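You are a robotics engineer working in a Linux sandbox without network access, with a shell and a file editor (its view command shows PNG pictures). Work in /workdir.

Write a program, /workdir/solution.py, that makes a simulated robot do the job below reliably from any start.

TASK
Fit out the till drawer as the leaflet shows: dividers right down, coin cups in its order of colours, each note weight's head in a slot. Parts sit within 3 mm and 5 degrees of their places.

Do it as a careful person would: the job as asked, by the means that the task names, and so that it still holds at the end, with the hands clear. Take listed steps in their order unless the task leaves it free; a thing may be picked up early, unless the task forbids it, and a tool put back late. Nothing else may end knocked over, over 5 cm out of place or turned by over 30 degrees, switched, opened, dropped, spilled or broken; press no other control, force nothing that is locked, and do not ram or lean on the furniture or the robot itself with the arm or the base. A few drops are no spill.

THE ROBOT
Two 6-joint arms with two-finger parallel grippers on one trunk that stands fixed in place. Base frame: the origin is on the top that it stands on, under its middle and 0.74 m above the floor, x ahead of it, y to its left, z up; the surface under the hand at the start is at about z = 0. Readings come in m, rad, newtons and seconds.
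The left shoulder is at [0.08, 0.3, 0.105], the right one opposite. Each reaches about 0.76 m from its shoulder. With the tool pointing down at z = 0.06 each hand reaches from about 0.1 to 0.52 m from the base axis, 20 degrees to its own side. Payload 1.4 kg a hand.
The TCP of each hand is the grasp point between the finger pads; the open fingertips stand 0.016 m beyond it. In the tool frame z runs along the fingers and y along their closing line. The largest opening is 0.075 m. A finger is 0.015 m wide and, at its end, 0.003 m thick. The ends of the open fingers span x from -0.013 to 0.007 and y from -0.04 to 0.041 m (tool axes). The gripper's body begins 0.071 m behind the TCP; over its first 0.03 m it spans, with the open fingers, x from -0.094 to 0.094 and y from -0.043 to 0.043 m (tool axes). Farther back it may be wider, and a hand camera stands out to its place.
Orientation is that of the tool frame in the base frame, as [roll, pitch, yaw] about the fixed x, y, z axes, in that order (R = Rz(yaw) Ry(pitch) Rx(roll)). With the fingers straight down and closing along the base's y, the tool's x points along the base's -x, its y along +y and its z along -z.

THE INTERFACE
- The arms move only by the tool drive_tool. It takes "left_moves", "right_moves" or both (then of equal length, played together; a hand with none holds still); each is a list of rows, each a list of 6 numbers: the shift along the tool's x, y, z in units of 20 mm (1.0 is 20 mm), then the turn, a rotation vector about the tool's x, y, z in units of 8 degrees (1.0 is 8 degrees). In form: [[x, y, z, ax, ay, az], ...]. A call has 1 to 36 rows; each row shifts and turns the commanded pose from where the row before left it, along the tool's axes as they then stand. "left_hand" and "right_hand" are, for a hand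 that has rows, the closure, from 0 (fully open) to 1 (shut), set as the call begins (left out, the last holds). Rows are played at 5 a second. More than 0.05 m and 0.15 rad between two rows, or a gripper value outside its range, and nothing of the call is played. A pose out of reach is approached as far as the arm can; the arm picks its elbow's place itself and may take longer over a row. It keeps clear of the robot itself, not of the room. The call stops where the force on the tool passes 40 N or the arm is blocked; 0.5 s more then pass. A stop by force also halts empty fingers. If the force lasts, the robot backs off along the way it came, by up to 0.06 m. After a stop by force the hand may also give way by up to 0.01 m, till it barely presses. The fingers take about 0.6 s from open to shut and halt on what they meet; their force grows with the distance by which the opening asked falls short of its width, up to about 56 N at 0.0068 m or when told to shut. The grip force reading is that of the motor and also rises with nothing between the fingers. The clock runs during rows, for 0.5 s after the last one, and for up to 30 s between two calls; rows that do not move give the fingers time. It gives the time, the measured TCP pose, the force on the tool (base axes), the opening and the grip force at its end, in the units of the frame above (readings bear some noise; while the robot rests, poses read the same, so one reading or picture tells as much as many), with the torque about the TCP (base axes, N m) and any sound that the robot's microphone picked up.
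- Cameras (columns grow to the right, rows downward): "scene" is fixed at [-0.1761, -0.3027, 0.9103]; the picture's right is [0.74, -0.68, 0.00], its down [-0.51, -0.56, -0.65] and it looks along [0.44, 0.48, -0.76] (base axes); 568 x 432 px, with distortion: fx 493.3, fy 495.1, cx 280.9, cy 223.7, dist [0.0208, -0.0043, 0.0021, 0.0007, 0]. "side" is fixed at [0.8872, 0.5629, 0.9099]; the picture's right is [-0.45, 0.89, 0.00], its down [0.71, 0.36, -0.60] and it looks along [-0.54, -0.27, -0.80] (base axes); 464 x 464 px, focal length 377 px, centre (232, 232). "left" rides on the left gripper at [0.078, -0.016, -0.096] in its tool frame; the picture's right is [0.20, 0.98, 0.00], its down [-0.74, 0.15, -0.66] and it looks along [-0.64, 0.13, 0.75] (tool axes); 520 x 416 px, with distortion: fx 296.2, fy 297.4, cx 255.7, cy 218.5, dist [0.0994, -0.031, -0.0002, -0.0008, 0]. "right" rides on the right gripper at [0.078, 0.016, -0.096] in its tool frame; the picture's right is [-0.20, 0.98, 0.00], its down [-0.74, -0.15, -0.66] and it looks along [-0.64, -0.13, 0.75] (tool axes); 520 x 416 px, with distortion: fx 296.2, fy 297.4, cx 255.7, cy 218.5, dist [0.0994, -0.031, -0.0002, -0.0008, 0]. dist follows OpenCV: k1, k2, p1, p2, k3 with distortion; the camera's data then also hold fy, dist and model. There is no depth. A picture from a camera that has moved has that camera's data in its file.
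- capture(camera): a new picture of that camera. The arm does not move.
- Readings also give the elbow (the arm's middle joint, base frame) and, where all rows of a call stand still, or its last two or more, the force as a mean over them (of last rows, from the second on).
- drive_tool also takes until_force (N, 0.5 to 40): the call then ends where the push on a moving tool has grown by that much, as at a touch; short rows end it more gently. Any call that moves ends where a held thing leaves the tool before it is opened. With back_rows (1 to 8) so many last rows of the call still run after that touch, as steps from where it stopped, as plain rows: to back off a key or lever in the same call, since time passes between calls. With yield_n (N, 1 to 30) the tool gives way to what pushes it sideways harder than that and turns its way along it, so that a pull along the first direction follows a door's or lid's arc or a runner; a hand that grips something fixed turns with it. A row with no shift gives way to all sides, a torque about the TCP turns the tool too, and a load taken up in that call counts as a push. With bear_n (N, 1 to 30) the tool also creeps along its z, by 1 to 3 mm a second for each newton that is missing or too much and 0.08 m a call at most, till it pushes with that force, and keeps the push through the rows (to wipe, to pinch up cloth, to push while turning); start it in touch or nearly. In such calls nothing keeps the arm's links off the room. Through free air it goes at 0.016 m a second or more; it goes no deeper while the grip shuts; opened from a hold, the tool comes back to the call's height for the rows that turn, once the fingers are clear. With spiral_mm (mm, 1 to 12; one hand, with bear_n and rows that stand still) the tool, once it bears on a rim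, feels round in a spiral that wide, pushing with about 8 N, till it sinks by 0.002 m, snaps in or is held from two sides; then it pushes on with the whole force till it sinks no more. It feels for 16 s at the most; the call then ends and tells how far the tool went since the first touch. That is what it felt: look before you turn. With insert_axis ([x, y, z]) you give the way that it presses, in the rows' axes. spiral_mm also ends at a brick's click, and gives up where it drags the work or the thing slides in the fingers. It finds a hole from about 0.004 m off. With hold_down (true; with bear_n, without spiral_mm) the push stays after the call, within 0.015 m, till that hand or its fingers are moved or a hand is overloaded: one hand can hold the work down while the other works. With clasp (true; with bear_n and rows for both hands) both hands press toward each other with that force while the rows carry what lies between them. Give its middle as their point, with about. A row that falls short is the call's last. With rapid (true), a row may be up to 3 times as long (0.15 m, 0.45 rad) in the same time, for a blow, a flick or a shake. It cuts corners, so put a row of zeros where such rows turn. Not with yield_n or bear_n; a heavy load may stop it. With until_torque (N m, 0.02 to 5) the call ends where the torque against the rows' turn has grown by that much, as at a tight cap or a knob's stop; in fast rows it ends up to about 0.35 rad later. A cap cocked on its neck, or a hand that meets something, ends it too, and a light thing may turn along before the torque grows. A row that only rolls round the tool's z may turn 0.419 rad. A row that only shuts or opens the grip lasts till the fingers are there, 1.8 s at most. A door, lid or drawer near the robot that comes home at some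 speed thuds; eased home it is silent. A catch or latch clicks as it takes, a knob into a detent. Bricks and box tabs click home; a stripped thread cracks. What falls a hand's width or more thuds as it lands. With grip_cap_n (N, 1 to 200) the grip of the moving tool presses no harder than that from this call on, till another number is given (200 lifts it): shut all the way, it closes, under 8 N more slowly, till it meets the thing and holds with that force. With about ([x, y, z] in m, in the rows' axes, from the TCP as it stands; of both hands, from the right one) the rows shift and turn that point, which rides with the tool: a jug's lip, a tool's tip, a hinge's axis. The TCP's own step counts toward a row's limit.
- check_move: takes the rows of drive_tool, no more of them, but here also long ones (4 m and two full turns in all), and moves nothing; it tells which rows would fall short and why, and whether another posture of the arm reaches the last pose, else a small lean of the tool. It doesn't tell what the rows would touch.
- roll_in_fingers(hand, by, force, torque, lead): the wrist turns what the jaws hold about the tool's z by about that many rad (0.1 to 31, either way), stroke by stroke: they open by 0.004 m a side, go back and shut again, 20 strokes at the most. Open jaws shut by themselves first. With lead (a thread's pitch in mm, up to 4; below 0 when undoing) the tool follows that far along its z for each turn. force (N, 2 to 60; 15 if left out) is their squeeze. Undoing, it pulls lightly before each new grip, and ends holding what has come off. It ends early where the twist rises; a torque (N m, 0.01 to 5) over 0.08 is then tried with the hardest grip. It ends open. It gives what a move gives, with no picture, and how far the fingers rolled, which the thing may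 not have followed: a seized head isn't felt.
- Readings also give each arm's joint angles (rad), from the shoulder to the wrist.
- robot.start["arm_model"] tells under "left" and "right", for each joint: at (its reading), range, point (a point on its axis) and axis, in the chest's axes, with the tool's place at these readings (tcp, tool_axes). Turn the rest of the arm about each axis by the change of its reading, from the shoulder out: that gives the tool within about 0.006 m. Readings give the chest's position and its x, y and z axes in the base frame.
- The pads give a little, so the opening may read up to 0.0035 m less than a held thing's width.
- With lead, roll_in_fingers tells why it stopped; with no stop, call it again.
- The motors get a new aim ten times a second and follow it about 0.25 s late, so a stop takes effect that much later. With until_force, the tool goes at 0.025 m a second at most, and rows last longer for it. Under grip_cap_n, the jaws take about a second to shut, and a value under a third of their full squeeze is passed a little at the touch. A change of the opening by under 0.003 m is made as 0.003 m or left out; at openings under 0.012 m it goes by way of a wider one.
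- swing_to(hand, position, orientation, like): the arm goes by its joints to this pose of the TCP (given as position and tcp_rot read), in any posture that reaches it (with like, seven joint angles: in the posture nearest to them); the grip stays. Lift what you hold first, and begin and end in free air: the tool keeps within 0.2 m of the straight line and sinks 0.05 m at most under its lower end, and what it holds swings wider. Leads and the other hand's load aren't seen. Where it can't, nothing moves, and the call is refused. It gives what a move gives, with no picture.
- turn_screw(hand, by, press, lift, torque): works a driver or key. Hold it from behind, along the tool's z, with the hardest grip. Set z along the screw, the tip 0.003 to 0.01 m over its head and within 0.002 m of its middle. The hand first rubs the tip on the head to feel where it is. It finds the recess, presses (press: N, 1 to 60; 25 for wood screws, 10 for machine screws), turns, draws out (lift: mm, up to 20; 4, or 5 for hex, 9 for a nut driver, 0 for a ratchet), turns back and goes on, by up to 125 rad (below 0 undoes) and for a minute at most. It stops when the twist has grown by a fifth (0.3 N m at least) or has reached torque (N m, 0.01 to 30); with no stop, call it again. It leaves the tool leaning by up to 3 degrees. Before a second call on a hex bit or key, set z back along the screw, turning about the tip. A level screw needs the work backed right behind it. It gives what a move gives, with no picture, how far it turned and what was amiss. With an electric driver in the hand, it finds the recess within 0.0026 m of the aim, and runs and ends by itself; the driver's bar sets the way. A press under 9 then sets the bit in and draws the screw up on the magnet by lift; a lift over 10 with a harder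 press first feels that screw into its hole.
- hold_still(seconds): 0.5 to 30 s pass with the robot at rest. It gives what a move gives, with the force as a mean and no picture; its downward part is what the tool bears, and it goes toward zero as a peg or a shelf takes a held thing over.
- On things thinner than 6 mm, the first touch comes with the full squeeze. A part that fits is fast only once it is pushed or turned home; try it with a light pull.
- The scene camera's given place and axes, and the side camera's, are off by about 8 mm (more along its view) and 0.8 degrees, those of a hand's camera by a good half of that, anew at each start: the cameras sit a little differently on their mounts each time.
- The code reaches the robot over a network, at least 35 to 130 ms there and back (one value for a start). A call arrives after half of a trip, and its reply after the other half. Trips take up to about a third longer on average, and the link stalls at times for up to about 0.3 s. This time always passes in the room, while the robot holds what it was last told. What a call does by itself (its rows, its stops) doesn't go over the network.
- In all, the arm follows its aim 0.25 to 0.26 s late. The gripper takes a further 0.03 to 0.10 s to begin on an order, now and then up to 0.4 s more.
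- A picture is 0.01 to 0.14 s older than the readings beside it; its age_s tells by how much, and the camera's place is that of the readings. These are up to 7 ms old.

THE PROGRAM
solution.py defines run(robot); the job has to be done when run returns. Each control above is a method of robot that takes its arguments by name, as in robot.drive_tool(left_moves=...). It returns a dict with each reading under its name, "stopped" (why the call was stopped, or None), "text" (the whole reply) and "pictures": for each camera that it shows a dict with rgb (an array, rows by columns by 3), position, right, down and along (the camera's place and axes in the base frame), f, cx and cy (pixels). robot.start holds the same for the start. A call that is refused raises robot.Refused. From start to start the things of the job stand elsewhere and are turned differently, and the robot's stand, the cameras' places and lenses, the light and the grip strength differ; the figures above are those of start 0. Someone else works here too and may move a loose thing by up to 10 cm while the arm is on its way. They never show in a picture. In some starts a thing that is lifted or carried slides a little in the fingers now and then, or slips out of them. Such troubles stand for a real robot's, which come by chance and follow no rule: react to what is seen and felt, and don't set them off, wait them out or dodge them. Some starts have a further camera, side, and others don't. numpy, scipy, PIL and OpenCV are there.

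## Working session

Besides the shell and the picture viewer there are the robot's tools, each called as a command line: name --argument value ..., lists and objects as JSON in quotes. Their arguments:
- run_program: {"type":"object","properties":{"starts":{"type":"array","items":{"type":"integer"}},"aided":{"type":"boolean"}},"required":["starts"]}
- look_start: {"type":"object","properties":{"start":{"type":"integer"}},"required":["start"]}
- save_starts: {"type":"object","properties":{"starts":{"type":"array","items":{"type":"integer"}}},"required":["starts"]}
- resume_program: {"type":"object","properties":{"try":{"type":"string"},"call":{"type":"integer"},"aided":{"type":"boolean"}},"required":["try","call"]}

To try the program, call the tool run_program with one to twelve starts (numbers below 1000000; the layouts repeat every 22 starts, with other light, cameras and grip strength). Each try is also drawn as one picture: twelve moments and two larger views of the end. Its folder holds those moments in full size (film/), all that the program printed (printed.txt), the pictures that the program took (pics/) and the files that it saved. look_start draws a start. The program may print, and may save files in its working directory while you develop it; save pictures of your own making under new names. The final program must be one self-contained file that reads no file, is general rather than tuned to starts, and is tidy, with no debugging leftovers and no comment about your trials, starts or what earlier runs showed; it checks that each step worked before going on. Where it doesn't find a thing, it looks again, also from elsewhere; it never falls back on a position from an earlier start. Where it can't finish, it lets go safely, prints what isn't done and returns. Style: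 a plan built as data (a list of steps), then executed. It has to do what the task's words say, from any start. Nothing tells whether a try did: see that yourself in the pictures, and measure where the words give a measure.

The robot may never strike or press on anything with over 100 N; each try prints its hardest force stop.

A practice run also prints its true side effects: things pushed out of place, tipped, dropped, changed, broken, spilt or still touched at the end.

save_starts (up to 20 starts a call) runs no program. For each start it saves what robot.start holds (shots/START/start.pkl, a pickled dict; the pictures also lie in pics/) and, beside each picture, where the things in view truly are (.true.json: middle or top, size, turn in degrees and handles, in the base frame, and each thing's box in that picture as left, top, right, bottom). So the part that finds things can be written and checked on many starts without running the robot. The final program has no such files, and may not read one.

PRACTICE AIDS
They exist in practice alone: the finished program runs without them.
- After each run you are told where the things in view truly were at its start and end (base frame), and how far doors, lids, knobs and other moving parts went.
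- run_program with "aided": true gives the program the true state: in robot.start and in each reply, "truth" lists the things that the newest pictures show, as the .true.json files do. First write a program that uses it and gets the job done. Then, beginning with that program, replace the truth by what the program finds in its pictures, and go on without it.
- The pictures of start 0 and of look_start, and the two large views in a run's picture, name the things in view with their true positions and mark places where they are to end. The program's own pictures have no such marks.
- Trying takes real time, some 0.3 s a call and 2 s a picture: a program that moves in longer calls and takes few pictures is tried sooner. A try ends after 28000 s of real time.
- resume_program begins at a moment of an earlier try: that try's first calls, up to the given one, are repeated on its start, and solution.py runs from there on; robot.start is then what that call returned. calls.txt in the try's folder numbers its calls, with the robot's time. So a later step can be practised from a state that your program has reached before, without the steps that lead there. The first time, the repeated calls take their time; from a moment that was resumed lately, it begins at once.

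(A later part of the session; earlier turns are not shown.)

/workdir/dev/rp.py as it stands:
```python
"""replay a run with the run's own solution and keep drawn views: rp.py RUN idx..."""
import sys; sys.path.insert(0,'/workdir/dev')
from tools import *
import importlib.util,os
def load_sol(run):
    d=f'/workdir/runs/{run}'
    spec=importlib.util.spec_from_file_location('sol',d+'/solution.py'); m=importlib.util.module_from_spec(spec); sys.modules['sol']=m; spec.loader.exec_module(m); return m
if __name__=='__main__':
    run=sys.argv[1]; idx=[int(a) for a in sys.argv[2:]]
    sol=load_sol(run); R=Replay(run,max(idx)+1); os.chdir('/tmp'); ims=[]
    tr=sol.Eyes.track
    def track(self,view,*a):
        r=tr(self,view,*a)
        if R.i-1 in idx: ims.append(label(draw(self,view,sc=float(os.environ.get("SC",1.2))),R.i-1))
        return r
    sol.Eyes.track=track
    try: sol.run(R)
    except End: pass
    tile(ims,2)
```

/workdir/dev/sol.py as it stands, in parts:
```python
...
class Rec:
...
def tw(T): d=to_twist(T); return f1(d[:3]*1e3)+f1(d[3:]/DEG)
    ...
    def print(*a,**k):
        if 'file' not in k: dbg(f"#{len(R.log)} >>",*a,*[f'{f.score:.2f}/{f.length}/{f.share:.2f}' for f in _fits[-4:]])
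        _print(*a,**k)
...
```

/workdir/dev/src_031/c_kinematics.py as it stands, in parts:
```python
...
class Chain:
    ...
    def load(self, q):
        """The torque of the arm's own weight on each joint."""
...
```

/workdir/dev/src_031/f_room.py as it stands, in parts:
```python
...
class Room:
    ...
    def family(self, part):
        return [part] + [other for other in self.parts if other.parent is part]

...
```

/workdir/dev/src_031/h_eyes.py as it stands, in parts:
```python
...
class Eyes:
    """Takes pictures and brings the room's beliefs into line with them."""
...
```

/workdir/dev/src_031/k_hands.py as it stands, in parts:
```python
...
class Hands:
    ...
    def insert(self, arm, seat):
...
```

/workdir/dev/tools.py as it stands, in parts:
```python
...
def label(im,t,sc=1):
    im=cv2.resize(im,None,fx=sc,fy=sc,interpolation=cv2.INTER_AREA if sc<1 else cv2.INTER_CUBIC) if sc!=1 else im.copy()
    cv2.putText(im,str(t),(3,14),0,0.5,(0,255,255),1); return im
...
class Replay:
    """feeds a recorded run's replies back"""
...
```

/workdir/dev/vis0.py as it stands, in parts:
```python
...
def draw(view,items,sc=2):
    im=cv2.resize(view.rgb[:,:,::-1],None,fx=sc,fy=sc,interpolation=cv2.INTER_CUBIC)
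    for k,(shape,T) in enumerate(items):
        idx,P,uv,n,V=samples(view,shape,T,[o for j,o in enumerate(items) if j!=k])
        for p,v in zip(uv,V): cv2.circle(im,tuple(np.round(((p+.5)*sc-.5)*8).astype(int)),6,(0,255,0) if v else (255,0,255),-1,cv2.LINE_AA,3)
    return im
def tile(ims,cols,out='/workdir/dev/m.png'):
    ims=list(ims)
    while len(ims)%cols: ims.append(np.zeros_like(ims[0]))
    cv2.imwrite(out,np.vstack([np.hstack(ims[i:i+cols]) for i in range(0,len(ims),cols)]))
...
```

```bash
cd /workdir && export OMP_NUM_THREADS=1 OPENBLAS_NUM_THREADS=1 && cat src/g_vision.py && cat dev/tools.py dev/sur2.py
```

```text
# ---------------------------------------------------------------- fitting edge models to a picture

EDGE_NOISE = 0.8                     # in pixels; generous, since neighbouring samples err alike
Outline = namedtuple("Outline", "points pixels normals inward share")
Fit = namedtuple("Fit", "pose information score length share weakest", defaults=(np.zeros((6, 6)), 0, 0, 0, 0))


def sample(image, pixels):
    pixels = np.asarray(pixels, np.float32)
    if pixels.size == 0:
        return np.zeros(pixels.shape[:-1] + image.shape[2:], np.float32)
    table = pixels.reshape(len(pixels), -1, 2)
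    values = cv2.remap(image, table, None, cv2.INTER_LINEAR, borderMode=cv2.BORDER_CONSTANT)
    return values.reshape(pixels.shape[:-1] + image.shape[2:])


class View:
    """A picture, with its lens and with what is worked out from its colours."""

    def __init__(self, picture, camera):
        self.camera = camera
        self.image = cv2.GaussianBlur(picture["rgb"].astype(np.float32) / 255, (0, 0), 0.6)
        self.size = np.array(self.image.shape[1::-1])
        self.focal = np.array([picture["f"], picture.get("fy", picture["f"])])
        self.centre = np.array([picture["cx"], picture["cy"]]) - 0.5
        self.lens = np.array(picture.get("dist", np.zeros(5)), float)
        soft = cv2.GaussianBlur(self.image, (0, 0), 0.7)
        level = 8 * (0.15 + soft.mean(2, keepdims=True))
        across, down = cv2.Sobel(soft, -1, 1, 0) / level, cv2.Sobel(soft, -1, 0, 1) / level
        grain = np.dstack([(across ** 2 - down ** 2).sum(2), (2 * across * down).sum(2)])
        self.grain = grain / (np.linalg.norm(grain, axis=2, keepdims=True) + 0.04 ** 2)
        logs = np.log(self.image + 0.03)
        self.tints = np.dstack([logs[..., 0] - logs[..., 1], logs[..., 2] - logs[..., 1], logs.mean(2)])
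        self.cache = {}

    def project(self, points):
        """Pixels of points that are given in the camera's frame."""
        flat = np.clip(points[..., :2] / np.maximum(points[..., 2:], 1e-3), -2, 2)
        x, y = flat[..., 0], flat[..., 1]
        k1, k2, p1, p2, k3 = self.lens
        r2 = np.minimum(x * x + y * y, 2.0)
        gain = 1 + r2 * (k1 + r2 * (k2 + r2 * k3))
        return self.centre + self.focal * np.stack([x * gain + 2 * p1 * x * y + p2 * (r2 + 2 * x * x),
                                                    y * gain + 2 * p2 * x * y + p1 * (r2 + 2 * y * y)], -1)

    def inside(self, pixels):
        return ((pixels > 3) & (pixels < self.size - 4)).all(-1)

    def slopes(self, at, points):
        """The pixels of a body's points, and how they move with a small shift and turn of the body."""
        seen = carry(at, points)
        pixels = self.project(seen)
        shift = (self.project(seen[:, None] + 1e-5 * at[:3, :3].T) - pixels[:, None]).swapaxes(1, 2) / 1e-5
        return pixels, np.concatenate([shift, np.cross(points[:, None], shift)], 2)

    def paint(self, names):
        """How well each pixel matches one of these paints, from 0 to 1.  The tints must be balanced."""
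        if names not in self.cache:
            matches = []
            for paint in (PAINTS[name] for name in names.split()):
                hue, level, line = self.tints[..., :2], self.tints[..., 2], np.array(paint.line, np.float32)
                width = paint.width + 0.006 / (self.image.mean(2) + 0.03)
                outside = np.maximum(np.maximum(paint.levels[0] - level, level - paint.levels[1]), 0) / 0.25
                for start, way in zip(line, np.diff(line, axis=0)):
                    off = hue - start - np.clip((hue - start) @ way / (way @ way), 0, 1)[..., None] * way
                    matches.append(1 / (1 + ((off[..., 0] ** 2 + off[..., 1] ** 2) / width ** 2 + outside ** 2) ** 2))
            if "brass" in names or "white" in names:
                matches.append(np.clip((self.image[..., :2].min(2) - 0.9) * 20, 0, 1))
            self.cache[names] = np.max(matches, 0).astype(np.float32)
        return self.cache[names]

    def field(self, paint, blur):
        """The direction of the edges beside this paint, and the paint itself, blurred."""
        if (paint, blur) not in self.cache:
            near = 0.3 + 0.7 * cv2.dilate(self.paint(paint), np.ones((5, 5)))
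            self.cache[paint, blur] = cv2.GaussianBlur(
                np.dstack([self.grain * near[..., None] * (0.6 + 0.55 * blur), self.paint(paint)]), (0, 0), blur)
        return self.cache[paint, blur]


def outline(view, shape, at, hidden):
    """The edge samples that the picture should show, some three pixels apart."""
    eye = inverse(at)[:3, 3]
    edges = shape.edges(eye)
    seen = carry(at, edges.points)
    pixels = view.project(seen)
    ways = view.project(seen + (edges.ways * edges.length[:, None]) @ at[:3, :3].T) - pixels
    chosen = np.flatnonzero((np.arange(len(seen)) * 0.618) % 1 < np.linalg.norm(ways, axis=1) / 3)
    chosen = chosen[~shape.hides(eye, edges.points[chosen])]
    possible = max(len(chosen), 1)
    chosen = chosen[view.inside(pixels[chosen]) & (seen[chosen, 2] > 0.03)]
    chosen = chosen[~hidden(seen[chosen])]
    normals = unit(ways[chosen]) @ [[0, 1], [-1, 0]]
    over = view.project(seen[chosen, None] + MM * edges.faces[chosen] @ at[:3, :3].T) - pixels[chosen, None]
    inward = np.sign((over * normals[:, None]).sum(2)).sum(1) / 2
    return Outline(edges.points[chosen], pixels[chosen], normals, inward, len(chosen) / possible)


def edge_candidates(view, paint, lines, reach):
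    """Along each sample's normal: the offsets of the steps in colour, and how much each looks the part."""
    steps = np.arange(-reach - 2, reach + 2.1, 0.5)
    across = lines.pixels[:, None] + steps[:, None] * lines.normals[:, None]
    along = lines.normals[:, None] @ [[0, 1.2], [-1.2, 0]]
    colours = sum(sample(view.image, across + k * along) for k in (-1, 0, 1)) / 3
    level = 0.15 + (colours[:, 4:] + colours[:, :-4]).mean(2) / 2
    change = np.linalg.norm(colours[:, 4:] - colours[:, :-4], axis=2)
    before, here, after = change[:, 1:-3], change[:, 2:-2], change[:, 3:-1]
    peak = (here > before) & (here >= after)
    offsets = steps[4:-4] + 0.25 * peak * (before - after) / np.minimum(before - 2 * here + after, -1e-9)
    strength = peak * np.clip((here / level[:, 2:-2] - 0.03) / 0.15, 0, 1)
    painted = sample(view.paint(paint), across)
    behind, ahead, inward = painted[:, :-8], painted[:, 8:], lines.inward[:, None]
    own, other = np.where(inward > 0, ahead, behind), np.where(inward > 0, behind, ahead)
    fitting = np.where(inward == 0, np.maximum(own, other) * (0.6 + 0.4 * np.minimum(own, other)), own * (1 - 0.3 * other))
    return offsets, strength * (0.15 + 0.85 * fitting)


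def edge_matches(view, paint, lines):
    """How well each sample lies on a fitting edge, from 0 to 1."""
    if len(lines.pixels) == 0:
        return np.zeros(0)
    offsets, worth = edge_candidates(view, paint, lines, 2)
    return (worth * np.exp(-0.5 * offsets ** 2)).max(1)


def rough_fits(view, paint, guess, lines, root, random):
    """Anneals a swarm of poses, drawn around the guess, on blurred edges.  Gives its best ones."""
    some = random.permutation(len(lines.points))[:160]
    pixels, slopes = view.slopes(guess, lines.points[some])
    slopes = slopes @ root
    x, y = lines.normals[some].T
    wanted = np.stack([x * x - y * y, 2 * x * y, np.full(len(x), 0.3)], 1) / len(x)
    metric = np.einsum("nij,nik->jk", slopes, slopes) / len(x)
    swarm, step = random.normal(0, 1.2, (700, 6)), np.sqrt(np.trace(metric))
    while True:
        blur = 2.0 ** np.clip(np.round(np.log2(0.35 * step)), 0, 3)
        places = pixels + (swarm @ slopes.reshape(-1, 6).T).reshape(len(swarm), -1, 2)
        scores = sample(view.field(paint, blur), places).reshape(len(swarm), -1) @ wanted.ravel()
        best = swarm[np.argsort(0.006 * (swarm ** 2).sum(1) - scores)[:50]]
        step *= 0.7
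        if step < 0.8:
            break
        jitter = np.linalg.cholesky(np.linalg.inv(np.eye(6) * 3 + 8 * metric / step ** 2))
        swarm = np.vstack([best, np.repeat(best, 10, 0) + random.normal(0, 1, (500, 6)) @ jitter.T])
    distinct = []
    for member in best:
        if all((member - other) @ metric @ (member - other) > 5 for other in distinct):
            distinct.append(member)
    return [guess @ from_twist(root @ member) for member in distinct[:3]]


def refine(view, part, at, guess, prior, hidden):
    """Draws the pose onto the nearest edges, held back by the prior's information about the guess.

    Blur makes a thing look a little thinner or fatter than it is, which is fitted as a seventh value.
    """
    for turn, reach in enumerate((4, 3, 2, 2)):
        if turn % 2 == 0:
            lines = outline(view, part.shape, at, hidden)
        if len(lines.points) < 8:
            return Fit(at)
        lines = lines._replace(pixels=view.project(carry(at, lines.points)))
        offsets, worth = edge_candidates(view, part.paint, lines, reach)
        chosen = np.arange(len(offsets)), (worth * np.exp(-2 * (offsets / reach) ** 2)).argmax(1)
        offsets, worth = offsets[chosen], worth[chosen]
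        rows = np.c_[np.einsum("ni,nij->nj", lines.normals, view.slopes(at, lines.points)[1]), lines.inward]
        held_back, step = np.pad(prior, (0, 1)), np.zeros(7)
        pull_back = held_back @ np.r_[to_twist(inverse(guess) @ at), 0]
        for width in (0.6 * reach, 0.4 * reach, 0.3 * reach):
            weights = worth / (1 + ((offsets - rows @ step) / width) ** 2) ** 2 / EDGE_NOISE ** 2
            information = rows.T @ (rows * weights[:, None]) + np.diag([0] * 6 + [1 / 0.2 ** 2])
            step = np.linalg.solve(information + held_back, rows.T @ (weights * offsets) - pull_back)
        at = at @ from_twist(step[:6])
    information = information[:6, :6] - np.outer(information[6, :6], information[6, :6]) / information[6, 6]
    matched = worth * np.exp(-0.5 * ((offsets - rows @ step) / 0.8) ** 2)
    facing = (lines.normals @ turns(2, np.arange(12) * np.pi / 12)[:, :2, 0].T) ** 6
    weakest = (matched @ facing / (facing.sum(0) + 2)).min()
    return Fit(at, information, matched.mean(), 3 * len(worth), lines.share, weakest)


def fit(view, part, guess, spread, hidden, random):
    """The part's best pose in the camera's frame, near the guess, whose errors have this spread."""
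    lines = outline(view, part.shape, guess, hidden)
    if len(lines.points) < 8:
        return Fit(guess)
    root = np.linalg.cholesky(spread + 1e-12 * np.eye(6))
    prior = np.linalg.inv(root @ root.T)
    doubt = np.sqrt(((view.slopes(guess, lines.points)[1] @ root) ** 2).sum((1, 2)).mean())
    starts = [guess] + (rough_fits(view, part.paint, guess, lines, root, random) if doubt > 1.2 else [])

    def merit(found):
        astray = to_twist(inverse(guess) @ found.pose)
        return found.score * min(1, found.length / (2.4 * len(lines.points))) - 0.004 * astray @ prior @ astray

    return max((refine(view, part, at, guess, prior, hidden) for at in starts), key=merit)


# ---------------------------------------------------------------- searching a picture for a thing

Template = namedtuple("Template", "points ways marks rest")


def template(members, random):
    """What is seen from most sides of a group of (shape, pose, paint): edges, and spots of each paint."""
    eyes = np.vstack([[0, 0, 2], turns(2, np.arange(8) * np.pi / 4) @ [1, 0, 1.6]])

    def exposed(points):
        hidden = [np.any([shape.hides(carry(inverse(at), eye), carry(inverse(at), points))
                          for shape, at, _ in members], 0) for eye in eyes]
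        return random.permutation(np.flatnonzero(np.sum(hidden, 0) <= 3))

    edges = [(shape.edges(carry(inverse(at), eyes[0])), at) for shape, at, _ in members]
    points = np.vstack([carry(at, some.points) for some, at in edges])
    ways = np.vstack([some.ways @ at[:3, :3].T for some, at in edges])
    chosen, marks = exposed(points)[:130], {}
    for shape, at, paint in members:
        for name, boxes in zip(paint.split(), shape.patches):
            sizes = np.diff(boxes)[..., 0]
            areas = (sizes.prod(1, keepdims=True) / sizes).ravel()
            box, axis = np.divmod(random.choice(len(areas), 300, p=areas / areas.sum()), 3)
            shares = random.uniform(0.1, 0.9, (300, 3))
            shares[np.arange(300), axis] = random.integers(0, 2, 300)
            marks.setdefault(name, []).extend(carry(at, boxes[box, :, 0] + shares * sizes[box]))
    marks = {name: np.array(spots)[exposed(np.array(spots))[:40]] for name, spots in marks.items()}
    return Template(points[chosen], ways[chosen], marks, members[0][1])


def seeds(view, pattern, unexplained, around, random):
    """Rays through pixels that have the template's paint, spread evenly over the patches that they show."""
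    camera = view.camera.pose
    rows, columns = np.nonzero(cv2.erode(view.paint(" ".join(pattern.marks)) * unexplained, np.ones((2, 2))) > 0.5)
    if len(rows) < 30:
        return None
    flat = cv2.undistortPoints((np.c_[columns, rows] - view.centre)[:, None] / view.focal, np.eye(3), view.lens)
    rays = np.c_[flat[:, 0], np.ones(len(flat))] @ camera[:3, :3].T
    ground = camera[:3, 3] + rays * ((pattern.points[:, 2].mean() - camera[2, 3]) / np.minimum(rays[:, 2:], -1e-3))
    wanted = (ground[:, 0] > -0.1) & (ground[:, 0] < 0.85) & (np.abs(ground[:, 1]) < 0.85)
    if around is not None:
        wanted &= np.linalg.norm((ground - around)[:, :2], axis=1) < 0.16 + np.abs(pattern.points).max()
    if wanted.sum() < 30:
        return None
    crowd = np.unique(np.floor(ground[wanted, :2] / 0.015), axis=0, return_inverse=True)[1].ravel()
    chances = 1 / np.sqrt(np.bincount(crowd)[crowd])
    return random.choice(rays[wanted], 5000, p=chances / chances.sum())


def rotations(places):
    """Of places, which are rows of x, y and z and the turns about these axes."""
    return turns(2, places[:, 5]) @ turns(1, places[:, 4]) @ turns(0, places[:, 3])


def likeness(view, pattern, places, blur):
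    """How well the template's edges and paints match the picture at each of these places."""
    back = inverse(view.camera.pose)
    turned = (back[:3, :3] @ rotations(places)).swapaxes(1, 2).astype(np.float32)
    origins = carry(back, places[:, :3])[:, None].astype(np.float32)
    seen, ways = pattern.points @ turned + origins, pattern.ways @ turned
    x, y = np.moveaxis(unit(ways[..., :2] * seen[..., 2:] - seen[..., :2] * ways[..., 2:]), -1, 0)
    grain = sample(view.field(" ".join(pattern.marks), blur), view.project(seen))
    painted = [sample(view.field(name, blur), view.project(spots @ turned + origins))[..., 2].mean(1)
               for name, spots in pattern.marks.items()]
    return (grain[..., 0] * (y * y - x * x) - grain[..., 1] * 2 * x * y).mean(1) + 0.4 * np.mean(painted, 0)


def propose(view, pattern, unexplained, random, around=None, tilted=False, count=6):
    """The likeliest places of a template: on the table or, around a point, also raised; level or also tilted."""
    eye, loose = view.camera.pose[:3, 3], around is not None
    rays = seeds(view, pattern, unexplained, around, random)
    if rays is None:
        return []
    levers = np.sqrt(pattern.points.var(0).sum() - pattern.points.var(0))
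    size = np.linalg.norm(pattern.points[:, :2], axis=1).mean()
    places = np.zeros((len(rays), 6))
    places[:, 3:5] = tilted * random.normal(0, np.minimum(0.01 / levers[:2], 0.3), (len(rays), 2))
    places[:, 5] = random.uniform(-np.pi, np.pi, len(rays))
    spots = (rotations(places) @ random.choice(np.vstack(list(pattern.marks.values())), len(rays))[..., None])[..., 0]
    heights = spots[:, 2:] + loose * RIM * random.uniform(0, 1, (len(rays), 1)) ** 2
    places[:, :3] = eye + rays * (heights - eye[2]) / rays[:, 2:] - spots
    pixel = np.median(np.linalg.norm(places[:, :3] - eye, axis=1)) / view.focal[0]

    def distinct(places, values, most):
        kept = []
        for place in places[np.argsort(-values)[:800]]:
            if len(kept) < most and all(np.hypot(*(place - other)[:2]) > 0.3 * size
                                        or abs(wrap(place[5] - other[5])) > 0.5 for other in kept):
                kept.append(place)
        return np.array(kept)

    blur = 2.0 ** np.clip(np.round(np.log2(size / pixel / 12)), 1, 3)
    places = distinct(places, in_batches(lambda some: likeness(view, pattern, some, blur), places, 800), 4 * count)
    step = 0.15 * size
    while step > 0.6 * pixel:
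        blur = max(min(blur, 2.0 ** np.round(np.log2(0.6 * step / pixel))), 2.0 if size > 0.08 else 1.0)
        jitter = random.normal(0, step, (len(places), 80 if loose else 40, 6)) * [1, 1, 0, tilted, tilted, 1] / [1, 1, 1, *levers]
        jitter[..., :3] += loose * random.normal(0, step, (*jitter.shape[:2], 1)) * unit(places[:, None, :3] - eye)
        jitter[:, 0] = 0
        tried = places[:, None] + jitter
        values = likeness(view, pattern, tried.reshape(-1, 6), blur).reshape(len(places), -1)
        places, step = tried[np.arange(len(places)), values.argmax(1)], (0.75 if loose else 0.65) * step
    values = likeness(view, pattern, places, blur)
    places = distinct(places[values > 0.25], values[values > 0.25], count).reshape(-1, 6)
    return [pose_of(rotation, place[:3]) for rotation, place in zip(rotations(places), places)]
import sys, pickle, glob, json, time
sys.path.insert(0,'/workdir/dev')
import numpy as np, cv2
np.set_printoptions(precision=3,suppress=True,linewidth=180)
def tile(ims,cols,out='/workdir/dev/m.png'):
    ims=list(ims); H=max(i.shape[0] for i in ims); W=max(i.shape[1] for i in ims)
    ims=[np.pad(i,((0,H-i.shape[0]),(0,W-i.shape[1]),(0,0))) for i in ims]
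    while len(ims)%cols: ims.append(np.zeros_like(ims[0]))
    cv2.imwrite(out,np.vstack([np.hstack(ims[i:i+cols]) for i in range(0,len(ims),cols)]))
def start(s): return pickle.load(open(f'/workdir/shots/{s}/start.pkl','rb'))
def truth(s):
    out={}
    for f in glob.glob(f'/workdir/shots/{s}/pics/*.true.json'):
        for t in json.load(open(f))['things']: out[(t['name'],*t['centre'])]=t
    return list(out.values())
def load(run):
    st,log=pickle.load(open(f'/workdir/runs/{run}/log.pkl','rb'))
    for e in log:
        for p in e['reply']['pictures'].values(): p['rgb']=cv2.imdecode(p['rgb'],1)
    return st,log
def pics(log): return [(i,c,p) for i,e in enumerate(log) for c,p in e['reply']['pictures'].items()]
def label(im,t,sc=1):
    im=cv2.resize(im,None,fx=sc,fy=sc,interpolation=cv2.INTER_AREA if sc<1 else cv2.INTER_CUBIC) if sc!=1 else im.copy()
    cv2.putText(im,str(t),(3,14),0,0.5,(0,255,255),1); return im
def draw(eyes,view,parts=None,sc=1.0,crop=None):
    import sol
    im=cv2.resize((view.image[:,:,::-1]*255).astype(np.uint8),None,fx=sc,fy=sc,interpolation=cv2.INTER_CUBIC)
    for p in parts or eyes.room.parts:
        if not p.known: continue
        L=sol.outline(view,p.shape,p.seen_from(view.camera),eyes.hider(view,p))
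        for q,w in zip(L.pixels,L.inward): cv2.circle(im,tuple(np.round(((q+.5)*sc-.5)*8).astype(int)),5,(0,255,0) if w else (255,0,255),-1,cv2.LINE_AA,3)
    if crop: x,y,w,h=[int(c*sc) for c in crop]; im=im[y:y+h,x:x+w]
    return im
RUNS=['010_start46']+[f'011_start{s}' for s in (66,47,48,53,54,58,60,62,64,65)]
class End(BaseException): pass
class Replay:
    """feeds a recorded run's replies back"""
    class Refused(Exception): pass
    def __init__(s,run,upto=None): s.start,s.log=load(run); s.i=0; s.upto=upto or len(s.log)
    def __getattr__(s,name):
        def call(**k):
            if s.i>=s.upto: raise End
            e=s.log[s.i]; s.i+=1
            if e['call']!=name: print('diverged at',s.i,name,e['call']); raise End
            if e['reply'].get('refused'): raise s.Refused(e['reply']['refused'])
            return e['reply']
        return call
"""sur2.py RUN...: replays the sweep with the current build; lists relative errors and flip supports"""
import sys; sys.path.insert(0,'/workdir/dev')
from rp import *
import sol
os.chdir('/tmp'); sol.Rec.save=lambda s:None
for run in sys.argv[1:]:
    R=Replay(run,52); seen={}
    for r in [R.start]+[e['reply'] for e in R.log[:70]]:
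        for x in r.get('truth') or []: seen.setdefault((x['name'],*np.round(x['centre'],2)),x)
    things=list(seen.values()); F=sol._Fitter(R); room=F.room; notes=[]
    tr=F.eyes.track
    def track(v,*a):
        d={p:np.sqrt(np.trace(p.spread(v.camera)[:2,:2]))*1e3 for p in room.parts if p.known}; r=tr(v,*a)
        if os.environ.get('V'): print(R.i-1,' '.join(f"{p.name[:4]} d{d[p]:.0f} s{f.score*100:.0f}/{f.share*100:.0f}" for p,f in r.items() if f.length))
        return r
    F.eyes.track=track
    try: F.scout.sweep()
    except End: pass
    T=sol.truth_for(room,things); out=[]
    ref=room.drawer if room.drawer.known else None
    C=T[ref][0]@sol.inverse(ref.pose) if ref and T[ref] else np.eye(4)
    for p in room.parts:
        if p.known and T[p]:
            d=sol.off_by(p,C@p.pose,T[p]); out.append(f"{p.name[:2]}{np.hypot(d[0],d[1]):.0f}/{abs(d[5]):.0f}")
        else: out.append(p.name[:2]+'-')
    print(run,*out,flush=True)
```

```bash
cd /workdir && export OMP_NUM_THREADS=1 OPENBLAS_NUM_THREADS=1 && python - <<'E'
import pickle
st,log=pickle.load(open('runs/031_start108/log.pkl','rb'))
pickle.dump((st,log[:230]),open('runs/031_start108/log.pkl','wb'))
E
cat > /tmp/rk.py <<'E'
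import sys; sys.path.insert(0,'/workdir/dev')
from rp import *
run='031_start108'; sol=load_sol(run); R=Replay(run,66); os.chdir('/tmp'); sol.Rec.save=lambda s:None; ims=[]
rate=sol.Eyes.rate
def r2(s,view,part,pattern):
    q=rate(s,view,part,pattern)
    if part.name=='rack': print(R.i-1,'rate',sol.tw(part.pose),f'{q:.2f}',[f'{f.score:.2f}/{f.length}/{f.share:.2f}/{f.weakest:.2f}' for f in sol._fits[-5:]])
    return q
sol.Eyes.rate=r2
tr=sol.Eyes.track
def track(s,view,*a):
    r=tr(s,view,*a)
    if s.room.rack in r and r[s.room.rack].length:
        print(R.i-1,'track',[f'{r[p].score:.2f}/{r[p].length}/{r[p].share:.2f}/{r[p].weakest:.2f}' for p in s.room.family(s.room.rack)]); ims.append(label(draw(s,view),R.i-1))
    return r
sol.Eyes.track=track
se=sol.Eyes.search
def search(s,view,part,e):
    r=se(s,view,part,e)
    if part.name=='rack' and part.known: ims.append(label(draw(s,view),f'{R.i-1} found'))
    return r
sol.Eyes.search=search
try: sol.run(R)
except End: pass
tile(ims[:2]+ims[-1:],3)
E
python /tmp/rk.py
```

```text
6 rate [222.2 254.6 -0.0][0.0 -0.0 0.5] 0.00 ['0.31/393/0.25/0.03', '0.53/777/0.85/0.07', '0.03/222/0.38/0.02', '0.00/0/0.00/0.00', '0.00/0/0.00/0.00']
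6 rate [228.1 228.4 -0.0][-0.0 -0.0 -0.1] 0.00 ['0.10/552/0.32/0.01', '0.38/795/0.87/0.07', '0.05/252/0.43/0.02', '0.00/0/0.00/0.00', '0.00/0/0.00/0.00']
6 rate [221.9 243.8 -0.0][0.0 0.0 -179.8] 0.00 ['0.30/408/0.26/0.04', '0.07/81/0.09/0.04', '0.00/0/0.00/0.00', '0.04/243/0.41/0.02', '0.59/495/0.82/0.19']
6 rate [179.3 253.1 -0.0][0.0 0.0 -179.9] 0.00 ['0.23/549/0.33/0.02', '0.00/0/0.00/0.00', '0.03/240/0.41/0.02', '0.62/471/0.80/0.17', '0.00/300/0.47/0.00']
6 rate [181.2 253.5 -0.0][-0.0 -0.0 -0.1] 0.00 ['0.23/549/0.33/0.02', '0.00/615/0.61/0.00', '0.59/468/0.79/0.13', '0.03/201/0.35/0.02', '0.00/0/0.00/0.00']
6 rate [553.1 311.0 0.0][-0.0 0.0 -98.6] 0.00 ['0.15/105/0.08/0.01', '0.00/0/0.00/0.00', '0.00/0/0.00/0.00', '0.36/93/0.20/0.12', '0.11/135/0.28/0.05']
9 rate [222.4 269.9 -0.0][0.0 -0.0 -1.0] 0.00 ['0.03/579/0.37/0.03', '0.12/708/0.77/0.00', '0.54/363/0.64/0.23', '0.02/318/0.58/0.00', '0.01/165/0.30/0.00']
9 rate [359.1 215.4 0.0][-0.0 -0.0 178.8] 0.00 ['0.42/546/0.33/0.20', '0.21/534/0.61/0.12', '0.05/219/0.40/0.00', '0.02/171/0.30/0.00', '0.00/261/0.46/0.00']
9 rate [407.8 247.1 -0.0][0.0 0.0 178.6] 0.00 ['0.16/762/0.47/0.07', '0.12/708/0.84/0.04', '0.38/282/0.51/0.26', '0.18/144/0.27/0.13', '0.10/120/0.22/0.01']
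9 rate [358.6 286.1 -0.0][0.0 -0.0 178.7] 0.00 ['0.03/447/0.29/0.01', '0.30/348/0.43/0.09', '0.07/96/0.19/0.02', '0.11/42/0.08/0.01', '0.00/153/0.28/0.00']
9 rate [222.6 269.7 -0.0][-0.0 -0.0 178.9] 0.00 ['0.07/723/0.46/0.03', '0.10/144/0.18/0.07', '0.02/213/0.39/0.00', '0.56/372/0.62/0.27', '0.02/489/0.78/0.01']
9 rate [358.6 214.7 0.0][0.0 -0.0 -1.5] 0.00 ['0.28/627/0.38/0.09', '0.02/456/0.51/0.01', '0.02/189/0.34/0.00', '0.05/237/0.43/0.01', '0.28/336/0.60/0.00']
12 rate [468.9 329.6 -0.0][0.0 -0.0 -3.1] 0.00 ['0.07/537/0.32/0.04', '0.21/276/0.31/0.14', '0.00/0/0.00/0.00', '0.14/450/0.77/0.06', '0.32/495/0.82/0.22']
12 rate [470.1 335.5 -0.0][0.0 -0.0 -4.2] 0.00 ['0.05/435/0.27/0.02', '0.12/294/0.36/0.00', '0.00/0/0.00/0.00', '0.10/453/0.78/0.05', '0.35/477/0.79/0.25']
12 rate [428.5 303.5 0.0][0.0 -0.0 179.0] 0.00 ['0.02/591/0.35/0.01', '0.02/783/0.84/0.00', '0.00/0/0.00/0.00', '0.34/345/0.60/0.02', '0.00/228/0.40/0.00']
12 rate [461.1 289.2 0.0][-0.0 -0.0 -177.2] 0.00 ['0.12/447/0.26/0.07', '0.12/726/0.74/0.10', '0.15/471/0.78/0.05', '0.00/0/0.00/0.00', '0.14/321/0.51/0.00']
12 rate [407.9 221.4 0.0][0.0 0.0 177.6] 0.00 ['0.04/735/0.41/0.02', '0.06/600/0.53/0.01', '0.02/48/0.07/0.00', '0.10/384/0.57/0.01', '0.00/414/0.61/0.00']
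12 rate [474.6 368.7 0.0][-0.0 0.0 -5.0] 0.00 ['0.04/318/0.21/0.03', '0.14/198/0.25/0.02', '0.00/0/0.00/0.00', '0.08/453/0.85/0.00', '0.29/456/0.79/0.19']
15 rate [309.1 633.2 0.0][0.0 0.0 -84.9] 0.00 ['0.35/336/0.26/0.00', '0.40/348/0.42/0.03', '0.36/207/0.39/0.01', '0.34/201/0.37/0.00', '0.45/192/0.35/0.00']
15 rate [355.4 638.8 -0.0][-0.0 0.0 -84.6] 0.00 ['0.23/492/0.37/0.01', '0.43/435/0.53/0.26', '0.28/303/0.56/0.02', '0.26/261/0.48/0.00', '0.33/264/0.47/0.00']
15 rate [319.2 685.1 0.0][-0.0 0.0 -84.8] 0.00 ['0.17/279/0.22/0.02', '0.01/414/0.51/0.00', '0.78/207/0.40/0.40', '0.35/228/0.42/0.00', '0.32/219/0.41/0.00']
15 rate [392.6 642.0 -0.0][0.0 0.0 95.3] 0.00 ['0.18/642/0.44/0.05', '0.19/534/0.61/0.01', '0.21/342/0.61/0.00', '0.22/354/0.65/0.00', '0.45/327/0.61/0.04']
15 rate [301.8 632.6 0.0][0.0 -0.0 94.8] 0.00 ['0.30/336/0.26/0.00', '0.29/312/0.36/0.16', '0.37/195/0.36/0.04', '0.39/213/0.40/0.08', '0.59/198/0.38/0.05']
15 rate [336.0 586.2 -0.0][-0.0 -0.0 -90.0] 0.00 ['0.30/291/0.21/0.00', '0.11/441/0.53/0.01', '0.20/234/0.43/0.00', '0.25/231/0.42/0.00', '0.04/177/0.32/0.00']
18 rate [271.9 630.6 -0.0][-0.0 0.0 -84.7] 0.00 ['0.95/573/0.39/0.81', '0.86/648/0.72/0.61', '0.86/363/0.63/0.41', '0.86/300/0.52/0.29', '0.95/267/0.45/0.24']
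18 rate [273.0 630.3 0.0][0.0 -0.0 95.1] 0.00 ['0.94/564/0.38/0.79', '0.48/477/0.52/0.02', '0.83/318/0.55/0.29', '0.84/360/0.62/0.35', '0.76/408/0.71/0.05']
18 rate [293.8 632.7 0.0][0.0 0.0 -84.7] 0.28 ['0.68/648/0.44/0.02', '0.57/690/0.77/0.07', '0.65/396/0.68/0.05', '0.66/363/0.61/0.05', '0.71/312/0.51/0.00']
18 rate [306.2 632.9 0.0][0.0 -0.0 95.0] 0.35 ['0.69/525/0.35/0.03', '0.41/528/0.54/0.11', '0.58/393/0.64/0.03', '0.59/426/0.72/0.07', '0.76/465/0.79/0.24']
18 rate [239.0 627.4 0.0][0.0 -0.0 95.2] 0.00 ['0.52/192/0.13/0.00', '0.63/369/0.42/0.07', '0.65/270/0.48/0.07', '0.68/297/0.53/0.06', '0.76/342/0.61/0.30']
18 rate [276.7 580.6 0.0][0.0 -0.0 95.2] 0.00 ['0.74/411/0.27/0.57', '0.00/522/0.55/0.00', '0.91/288/0.47/0.27', '0.83/318/0.55/0.29', '0.84/360/0.62/0.36']
18 rate [298.3 632.9 0.0][0.0 0.0 -84.8] 0.27 ['0.65/687/0.46/0.01', '0.56/693/0.77/0.06', '0.63/411/0.70/0.07', '0.61/369/0.62/0.03', '0.68/321/0.52/0.00']
21 rate [271.8 630.8 0.1][0.1 -0.0 95.2] 0.00 ['0.90/906/0.47/0.80', '0.65/513/0.41/0.00', '0.91/384/0.50/0.27', '0.91/387/0.50/0.31', '0.82/375/0.49/0.01']
21 rate [230.9 627.2 0.1][0.0 0.0 -84.9] 0.31 ['0.61/927/0.51/0.02', '0.53/672/0.61/0.04', '0.66/483/0.69/0.07', '0.84/411/0.57/0.08', '0.76/492/0.67/0.12']
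21 rate [271.1 630.8 0.1][0.0 0.1 -84.8] 0.00 ['0.89/912/0.47/0.80', '0.92/549/0.46/0.59', '0.92/384/0.50/0.50', '0.92/393/0.50/0.51', '0.92/414/0.51/0.48']
21 rate [241.3 628.3 0.1][0.0 -0.0 95.4] 0.00 ['0.64/1038/0.56/0.01', '0.63/537/0.47/0.03', '0.83/399/0.55/0.05', '0.70/447/0.62/0.01', '0.81/432/0.60/0.01']
21 rate [276.4 580.6 0.1][0.0 -0.0 95.2] 0.00 ['0.50/972/0.53/0.41', '0.00/489/0.58/0.00', '0.90/411/0.51/0.32', '0.91/384/0.50/0.27', '0.90/390/0.50/0.35']
21 rate [240.8 577.5 0.1][0.0 0.0 -84.9] 0.28 ['0.39/960/0.54/0.00', '0.50/624/0.56/0.12', '0.82/408/0.56/0.30', '0.75/489/0.67/0.15', '0.00/666/0.88/0.00']
21 rate [241.3 628.3 0.1][0.0 -0.0 95.4] 0.00 ['0.64/1038/0.56/0.01', '0.62/540/0.47/0.03', '0.83/399/0.55/0.05', '0.70/447/0.62/0.01', '0.81/429/0.60/0.03']
24 rate [221.5 625.9 0.0][0.0 -0.0 95.2] 0.00 ['0.34/762/0.35/0.00', '0.44/729/0.50/0.01', '0.51/324/0.33/0.00', '0.42/264/0.27/0.00', '0.96/216/0.22/0.61']
24 rate [196.8 623.6 -0.0][-0.0 -0.0 -84.8] 0.00 ['0.32/876/0.45/0.00', '0.38/426/0.31/0.14', '0.36/333/0.37/0.11', '0.42/399/0.44/0.00', '0.50/627/0.70/0.00']
24 rate [209.0 563.3 0.0][-0.0 0.0 88.3] 0.00 ['0.10/933/0.44/0.00', '0.36/834/0.60/0.05', '0.05/687/0.74/0.00', '0.09/507/0.55/0.00', '0.14/297/0.31/0.00']
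24 rate [171.2 621.0 -0.0][-0.0 0.0 95.5] 0.00 ['0.25/1035/0.55/0.00', '0.37/843/0.66/0.01', '0.37/465/0.55/0.00', '0.30/363/0.43/0.00', '0.53/297/0.34/0.00']
24 rate [217.3 523.0 0.0][-0.0 -0.0 -86.5] 0.00 ['0.03/1134/0.53/0.00', '0.21/588/0.41/0.10', '0.49/408/0.67/0.00', '0.07/669/0.71/0.00', '0.01/333/0.34/0.00']
24 rate [197.1 573.6 0.0][0.0 0.0 -85.1] 0.00 ['0.15/810/0.42/0.00', '0.20/510/0.37/0.01', '0.47/447/0.50/0.00', '0.49/630/0.71/0.00', '0.03/759/0.83/0.00']
29 rate [781.5 -294.5 -0.0][-0.0 -0.0 -1.6] 0.00 ['0.00/297/0.24/0.00', '0.17/540/0.66/0.04', '0.25/234/0.44/0.10', '0.35/138/0.26/0.02', '0.05/45/0.09/0.02']
29 rate [754.2 -244.6 0.1][-0.0 0.0 -178.1] 0.00 ['0.00/183/0.14/0.00', '0.25/312/0.39/0.17', '0.24/348/0.67/0.02', '0.26/318/0.60/0.01', '0.00/378/0.71/0.00']
29 rate [771.7 -350.7 -0.0][-0.0 0.0 -9.3] 0.00 ['0.00/225/0.18/0.00', '0.17/417/0.55/0.06', '0.26/198/0.38/0.01', '0.28/186/0.35/0.21', '0.07/63/0.12/0.03']
29 rate [786.3 -302.4 -0.0][0.0 -0.0 -173.1] 0.00 ['0.00/273/0.22/0.00', '0.07/42/0.05/0.03', '0.29/150/0.30/0.12', '0.24/297/0.59/0.08', '0.01/321/0.64/0.00']
29 rate [734.2 -250.2 -0.0][0.0 -0.0 -2.0] 0.00 ['0.00/324/0.25/0.00', '0.17/486/0.58/0.02', '0.24/348/0.65/0.01', '0.36/210/0.39/0.06', '0.33/147/0.28/0.11']
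29 rate [733.5 -240.0 -0.0][0.0 0.0 179.4] 0.00 ['0.00/324/0.25/0.00', '0.37/210/0.25/0.23', '0.33/252/0.47/0.02', '0.00/387/0.72/0.00', '0.00/363/0.67/0.00']
32 rate [760.6 -476.4 0.0][0.0 0.0 72.4] 0.09 ['0.08/441/0.42/0.05', '0.06/387/0.66/0.03', '0.17/252/0.62/0.00', '0.16/312/0.77/0.00', '0.17/309/0.75/0.02']
32 rate [715.0 -466.8 0.0][0.0 0.0 70.3] 0.13 ['0.06/381/0.35/0.03', '0.06/327/0.55/0.04', '0.12/258/0.61/0.09', '0.17/348/0.87/0.04', '0.15/318/0.77/0.10']
32 rate [760.0 -305.4 0.0][0.0 0.0 1.4] 0.00 ['0.01/333/0.26/0.00', '0.04/714/0.89/0.01', '0.19/378/0.72/0.03', '0.19/366/0.70/0.04', '0.25/111/0.21/0.06']
32 rate [656.2 -478.1 0.0][0.0 0.0 90.4] 0.00 ['0.05/399/0.34/0.04', '0.12/291/0.41/0.07', '0.07/192/0.45/0.01', '0.33/225/0.50/0.10', '0.06/276/0.62/0.00']
32 rate [675.3 -471.2 0.0][0.0 0.0 78.5] 0.00 ['0.05/489/0.44/0.03', '0.09/270/0.41/0.04', '0.14/204/0.49/0.00', '0.17/267/0.63/0.10', '0.15/315/0.74/0.07']
32 rate [698.4 -486.5 0.0][-0.0 -0.0 -95.4] 0.00 ['0.10/231/0.20/0.01', '0.14/447/0.69/0.05', '0.23/258/0.57/0.13', '0.09/228/0.52/0.03', '0.15/159/0.37/0.00']
35 rate [672.0 -459.2 -0.0][0.0 0.0 85.3] 0.12 ['0.11/951/0.66/0.05', '0.12/534/0.63/0.06', '0.14/348/0.67/0.01', '0.11/372/0.69/0.01', '0.15/438/0.74/0.02']
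35 rate [634.6 -454.4 -0.0][0.0 0.0 89.8] 0.10 ['0.10/1035/0.71/0.02', '0.11/594/0.70/0.06', '0.12/411/0.77/0.00', '0.04/447/0.80/0.02', '0.15/471/0.81/0.00']
35 rate [632.3 -526.4 0.0][0.0 0.0 77.0] 0.07 ['0.04/471/0.35/0.02', '0.03/483/0.64/0.00', '0.06/402/0.80/0.05', '0.12/378/0.77/0.00', '0.09/420/0.80/0.01']
35 rate [663.0 -454.1 0.0][-0.0 -0.0 -90.5] 0.10 ['0.08/942/0.65/0.03', '0.12/666/0.77/0.06', '0.12/381/0.73/0.00', '0.12/399/0.70/0.03', '0.11/384/0.71/0.02']
35 rate [711.4 -451.3 -0.0][0.0 0.0 90.3] 0.00 ['0.01/690/0.46/0.01', '0.10/468/0.57/0.01', '0.17/306/0.54/0.11', '0.18/324/0.57/0.08', '0.13/426/0.72/0.02']
35 rate [675.3 -487.6 0.0][0.0 0.0 80.5] 0.08 ['0.08/681/0.48/0.01', '0.17/570/0.69/0.04', '0.15/348/0.67/0.01', '0.12/360/0.67/0.01', '0.05/384/0.70/0.03']
38 rate [602.7 -539.1 0.0][0.0 0.0 75.5] 0.00 ['0.02/612/0.34/0.02', '0.02/699/0.74/0.00', '0.16/498/0.75/0.02', '0.17/426/0.66/0.00', '0.07/276/0.39/0.00']
38 rate [593.1 -579.8 0.0][0.0 0.0 59.6] 0.07 ['0.07/1020/0.68/0.04', '0.01/621/0.73/0.00', '0.02/450/0.76/0.02', '0.04/486/0.81/0.00', '0.22/528/0.83/0.10']
38 rate [511.7 -477.2 -0.0][0.0 0.0 90.2] 0.08 ['0.12/939/0.50/0.02', '0.21/807/0.81/0.05', '0.03/618/0.92/0.01', '0.04/459/0.67/0.01', '0.09/378/0.52/0.00']
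38 rate [553.0 -505.2 0.0][-0.0 -0.0 -116.3] 0.06 ['0.03/894/0.54/0.02', '0.01/477/0.46/0.01', '0.18/534/0.83/0.05', '0.04/480/0.78/0.00', '0.03/474/0.81/0.00']
38 rate [409.1 -491.6 0.0][0.0 0.0 -80.7] 0.00 ['0.14/498/0.32/0.10', '0.03/561/0.58/0.01', '0.03/300/0.48/0.02', '0.19/327/0.55/0.00', '0.21/315/0.54/0.01']
38 rate [554.6 -562.6 0.0][-0.0 -0.0 -115.0] 0.06 ['0.03/915/0.54/0.03', '0.18/726/0.76/0.06', '0.03/489/0.79/0.00', '0.04/486/0.80/0.01', '0.01/447/0.78/0.01']
41 rate [341.1 -496.5 -0.0][-0.0 0.0 -89.8] 0.09 ['0.13/1080/0.63/0.01', '0.18/651/0.57/0.01', '0.10/522/0.77/0.01', '0.05/417/0.63/0.04', '0.25/387/0.60/0.04']
41 rate [293.6 -496.6 -0.0][-0.0 -0.0 -89.8] 0.10 ['0.12/987/0.62/0.02', '0.17/795/0.75/0.09', '0.08/492/0.76/0.00', '0.07/345/0.55/0.01', '0.26/261/0.43/0.00']
44 rate [229.0 -441.5 -0.0][0.0 0.0 -89.7] 0.05 ['0.02/1155/0.62/0.01', '0.00/603/0.44/0.00', '0.58/621/0.80/0.05', '0.11/747/1.00/0.00', '0.00/717/1.00/0.00']
44 rate [236.1 -491.8 -0.0][-0.0 -0.0 -89.8] 0.08 ['0.05/975/0.54/0.01', '0.49/897/0.71/0.11', '0.12/762/1.00/0.00', '0.00/720/0.99/0.00', '0.06/477/0.66/0.03']
44 rate [157.0 -492.2 0.0][-0.0 0.0 -89.7] 0.09 ['0.03/837/0.53/0.00', '0.48/885/0.83/0.08', '0.08/591/0.93/0.01', '0.00/480/0.77/0.00', '0.06/252/0.43/0.01']
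44 rate [124.4 -492.4 -0.0][-0.0 -0.0 -89.7] 0.08 ['0.04/789/0.47/0.01', '0.49/759/0.77/0.06', '0.07/477/0.81/0.00', '0.00/360/0.62/0.00', '0.05/195/0.34/0.00']
47 rate [69.8 -500.3 0.0][0.0 0.0 -89.7] 0.00 ['0.14/852/0.54/0.01', '0.24/675/0.64/0.06', '0.07/423/0.65/0.01', '0.01/378/0.60/0.00', '0.17/360/0.56/0.02']
47 rate [153.0 -499.9 0.0][0.0 0.0 -89.9] 0.06 ['0.18/978/0.52/0.02', '0.25/606/0.46/0.04', '0.07/591/0.74/0.01', '0.00/780/1.00/0.00', '0.05/594/0.77/0.00']
47 rate [133.6 -501.1 0.0][-0.0 -0.0 89.7] 0.08 ['0.11/1254/0.69/0.02', '0.17/663/0.58/0.06', '0.01/717/1.00/0.00', '0.06/651/0.86/0.00', '0.28/504/0.64/0.04']
47 rate [97.0 -399.6 0.0][0.0 -0.0 89.9] 0.00 ['0.11/633/0.33/0.06', '0.08/762/0.71/0.05', '0.26/597/0.82/0.07', '0.01/462/0.59/0.00', '0.01/210/0.25/0.00']
50 rate [273.1 583.6 0.0][0.0 0.0 -84.8] 0.00 ['0.97/147/0.17/0.20', '0.33/201/0.42/0.13', '0.60/153/0.49/0.27', '0.58/180/0.57/0.25', '0.28/144/0.46/0.01']
50 rate [267.6 633.6 0.0][0.0 0.0 -84.8] 0.00 ['0.81/243/0.29/0.41', '0.40/96/0.20/0.10', '0.67/108/0.35/0.33', '0.60/153/0.49/0.28', '0.58/177/0.56/0.26']
50 rate [332.3 588.9 -0.0][-0.0 -0.0 94.8] 0.00 ['0.45/129/0.16/0.14', '0.16/264/0.56/0.09', '0.30/246/0.78/0.12', '0.31/207/0.66/0.01', '0.39/162/0.51/0.01']
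50 rate [264.0 549.3 -0.0][-0.0 0.0 83.6] 0.00 ['0.29/258/0.29/0.09', '0.24/231/0.45/0.16', '0.21/144/0.42/0.01', '0.40/180/0.54/0.29', '0.46/132/0.40/0.34']
50 rate [272.9 583.7 0.0][0.0 0.0 95.2] 0.00 ['0.96/153/0.18/0.31', '0.20/201/0.41/0.09', '0.55/180/0.56/0.25', '0.56/156/0.48/0.24', '0.63/120/0.38/0.35']
50 rate [320.3 637.9 -0.0][0.0 -0.0 94.9] 0.00 ['0.40/282/0.35/0.07', '0.28/327/0.69/0.14', '0.32/198/0.63/0.01', '0.39/159/0.50/0.02', '0.40/48/0.15/0.06']
51 rate [268.3 633.8 0.0][0.0 -0.0 -84.6] 0.63 ['0.87/453/0.62/0.75', '0.62/363/0.88/0.36', '0.69/204/0.82/0.23', '0.49/198/0.81/0.17', '0.63/240/1.00/0.23']
51 rate [269.4 633.6 0.0][0.0 -0.0 -84.7] 0.64 ['0.88/525/0.71/0.78', '0.62/363/0.88/0.36', '0.69/204/0.82/0.23', '0.49/198/0.81/0.16', '0.63/240/1.00/0.22']
51 rate [268.4 633.9 0.0][-0.0 -0.0 95.4] 0.53 ['0.85/345/0.47/0.73', '0.44/219/1.00/0.05', '0.52/204/0.81/0.16', '0.74/207/0.80/0.30', '0.60/204/0.77/0.06']
51 rate [268.9 633.9 0.0][-0.0 -0.0 95.3] 0.51 ['0.76/495/0.67/0.67', '0.44/219/1.00/0.05', '0.53/204/0.81/0.19', '0.74/198/0.77/0.24', '0.60/204/0.77/0.12']
51 rate [269.8 633.5 0.1][0.0 -0.0 -84.7] 0.64 ['0.89/504/0.69/0.78', '0.62/363/0.88/0.35', '0.69/204/0.82/0.24', '0.49/201/0.83/0.16', '0.63/240/1.00/0.22']
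51 rate [268.1 633.8 0.0][0.0 -0.0 -84.6] 0.61 ['0.78/444/0.60/0.68', '0.62/363/0.88/0.35', '0.69/204/0.82/0.23', '0.49/198/0.81/0.17', '0.63/240/1.00/0.23']
51 rate [268.7 633.8 0.0][0.0 -0.0 95.4] 0.58 ['0.87/531/0.72/0.77', '0.44/219/1.00/0.04', '0.53/204/0.81/0.18', '0.74/207/0.80/0.31', '0.59/204/0.77/0.06']
54 track ['0.96/909/0.46/0.89', '0.84/597/0.41/0.47', '0.81/501/0.56/0.00', '0.78/534/0.59/0.20', '0.92/723/0.79/0.54']
54 rate [267.8 633.9 0.1][-0.0 0.0 -84.6] 0.00 ['0.97/1062/0.54/0.89', '0.84/600/0.41/0.46', '0.82/504/0.56/0.00', '0.78/534/0.59/0.21', '0.92/726/0.79/0.56']
54 rate [267.8 634.0 0.1][0.0 0.0 95.4] 0.00 ['0.97/1059/0.53/0.90', '0.67/852/0.59/0.04', '0.72/534/0.59/0.01', '0.76/510/0.56/0.00', '0.84/534/0.56/0.00']
54 rate [328.2 639.7 0.1][-0.0 0.0 -84.6] 0.00 ['0.61/954/0.48/0.01', '0.72/591/0.37/0.03', '0.82/513/0.51/0.00', '0.71/519/0.51/0.03', '0.80/546/0.52/0.07']
54 rate [303.8 637.5 0.1][0.0 -0.0 95.4] 0.00 ['0.64/900/0.45/0.01', '0.69/822/0.54/0.12', '0.71/495/0.51/0.00', '0.75/528/0.54/0.00', '0.82/519/0.52/0.32']
54 rate [272.2 584.3 0.1][0.0 0.0 95.4] 0.42 ['0.58/831/0.42/0.52', '0.04/1092/0.73/0.01', '0.88/729/0.79/0.39', '0.77/528/0.59/0.00', '0.73/507/0.56/0.00']
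54 rate [294.7 586.2 -0.1][-0.0 -0.0 -84.6] 0.00 ['0.19/711/0.36/0.01', '0.75/420/0.29/0.00', '0.73/501/0.54/0.12', '0.81/651/0.68/0.01', '0.06/702/0.72/0.00']
54 rate [272.5 584.5 0.0][0.1 0.1 -84.6] 0.48 ['0.59/867/0.44/0.54', '0.68/564/0.40/0.01', '0.77/552/0.61/0.18', '0.92/723/0.79/0.56', '0.06/756/0.80/0.00']
60 track ['0.26/90/0.04/0.06', '0.00/0/0.00/0.00', '0.00/0/0.00/0.00', '0.89/48/0.05/0.06', '0.01/687/0.72/0.00']
63 track ['0.52/870/0.48/0.48', '0.63/618/0.60/0.01', '0.63/336/0.52/0.24', '0.85/525/0.80/0.23', '0.06/534/0.80/0.00']
```

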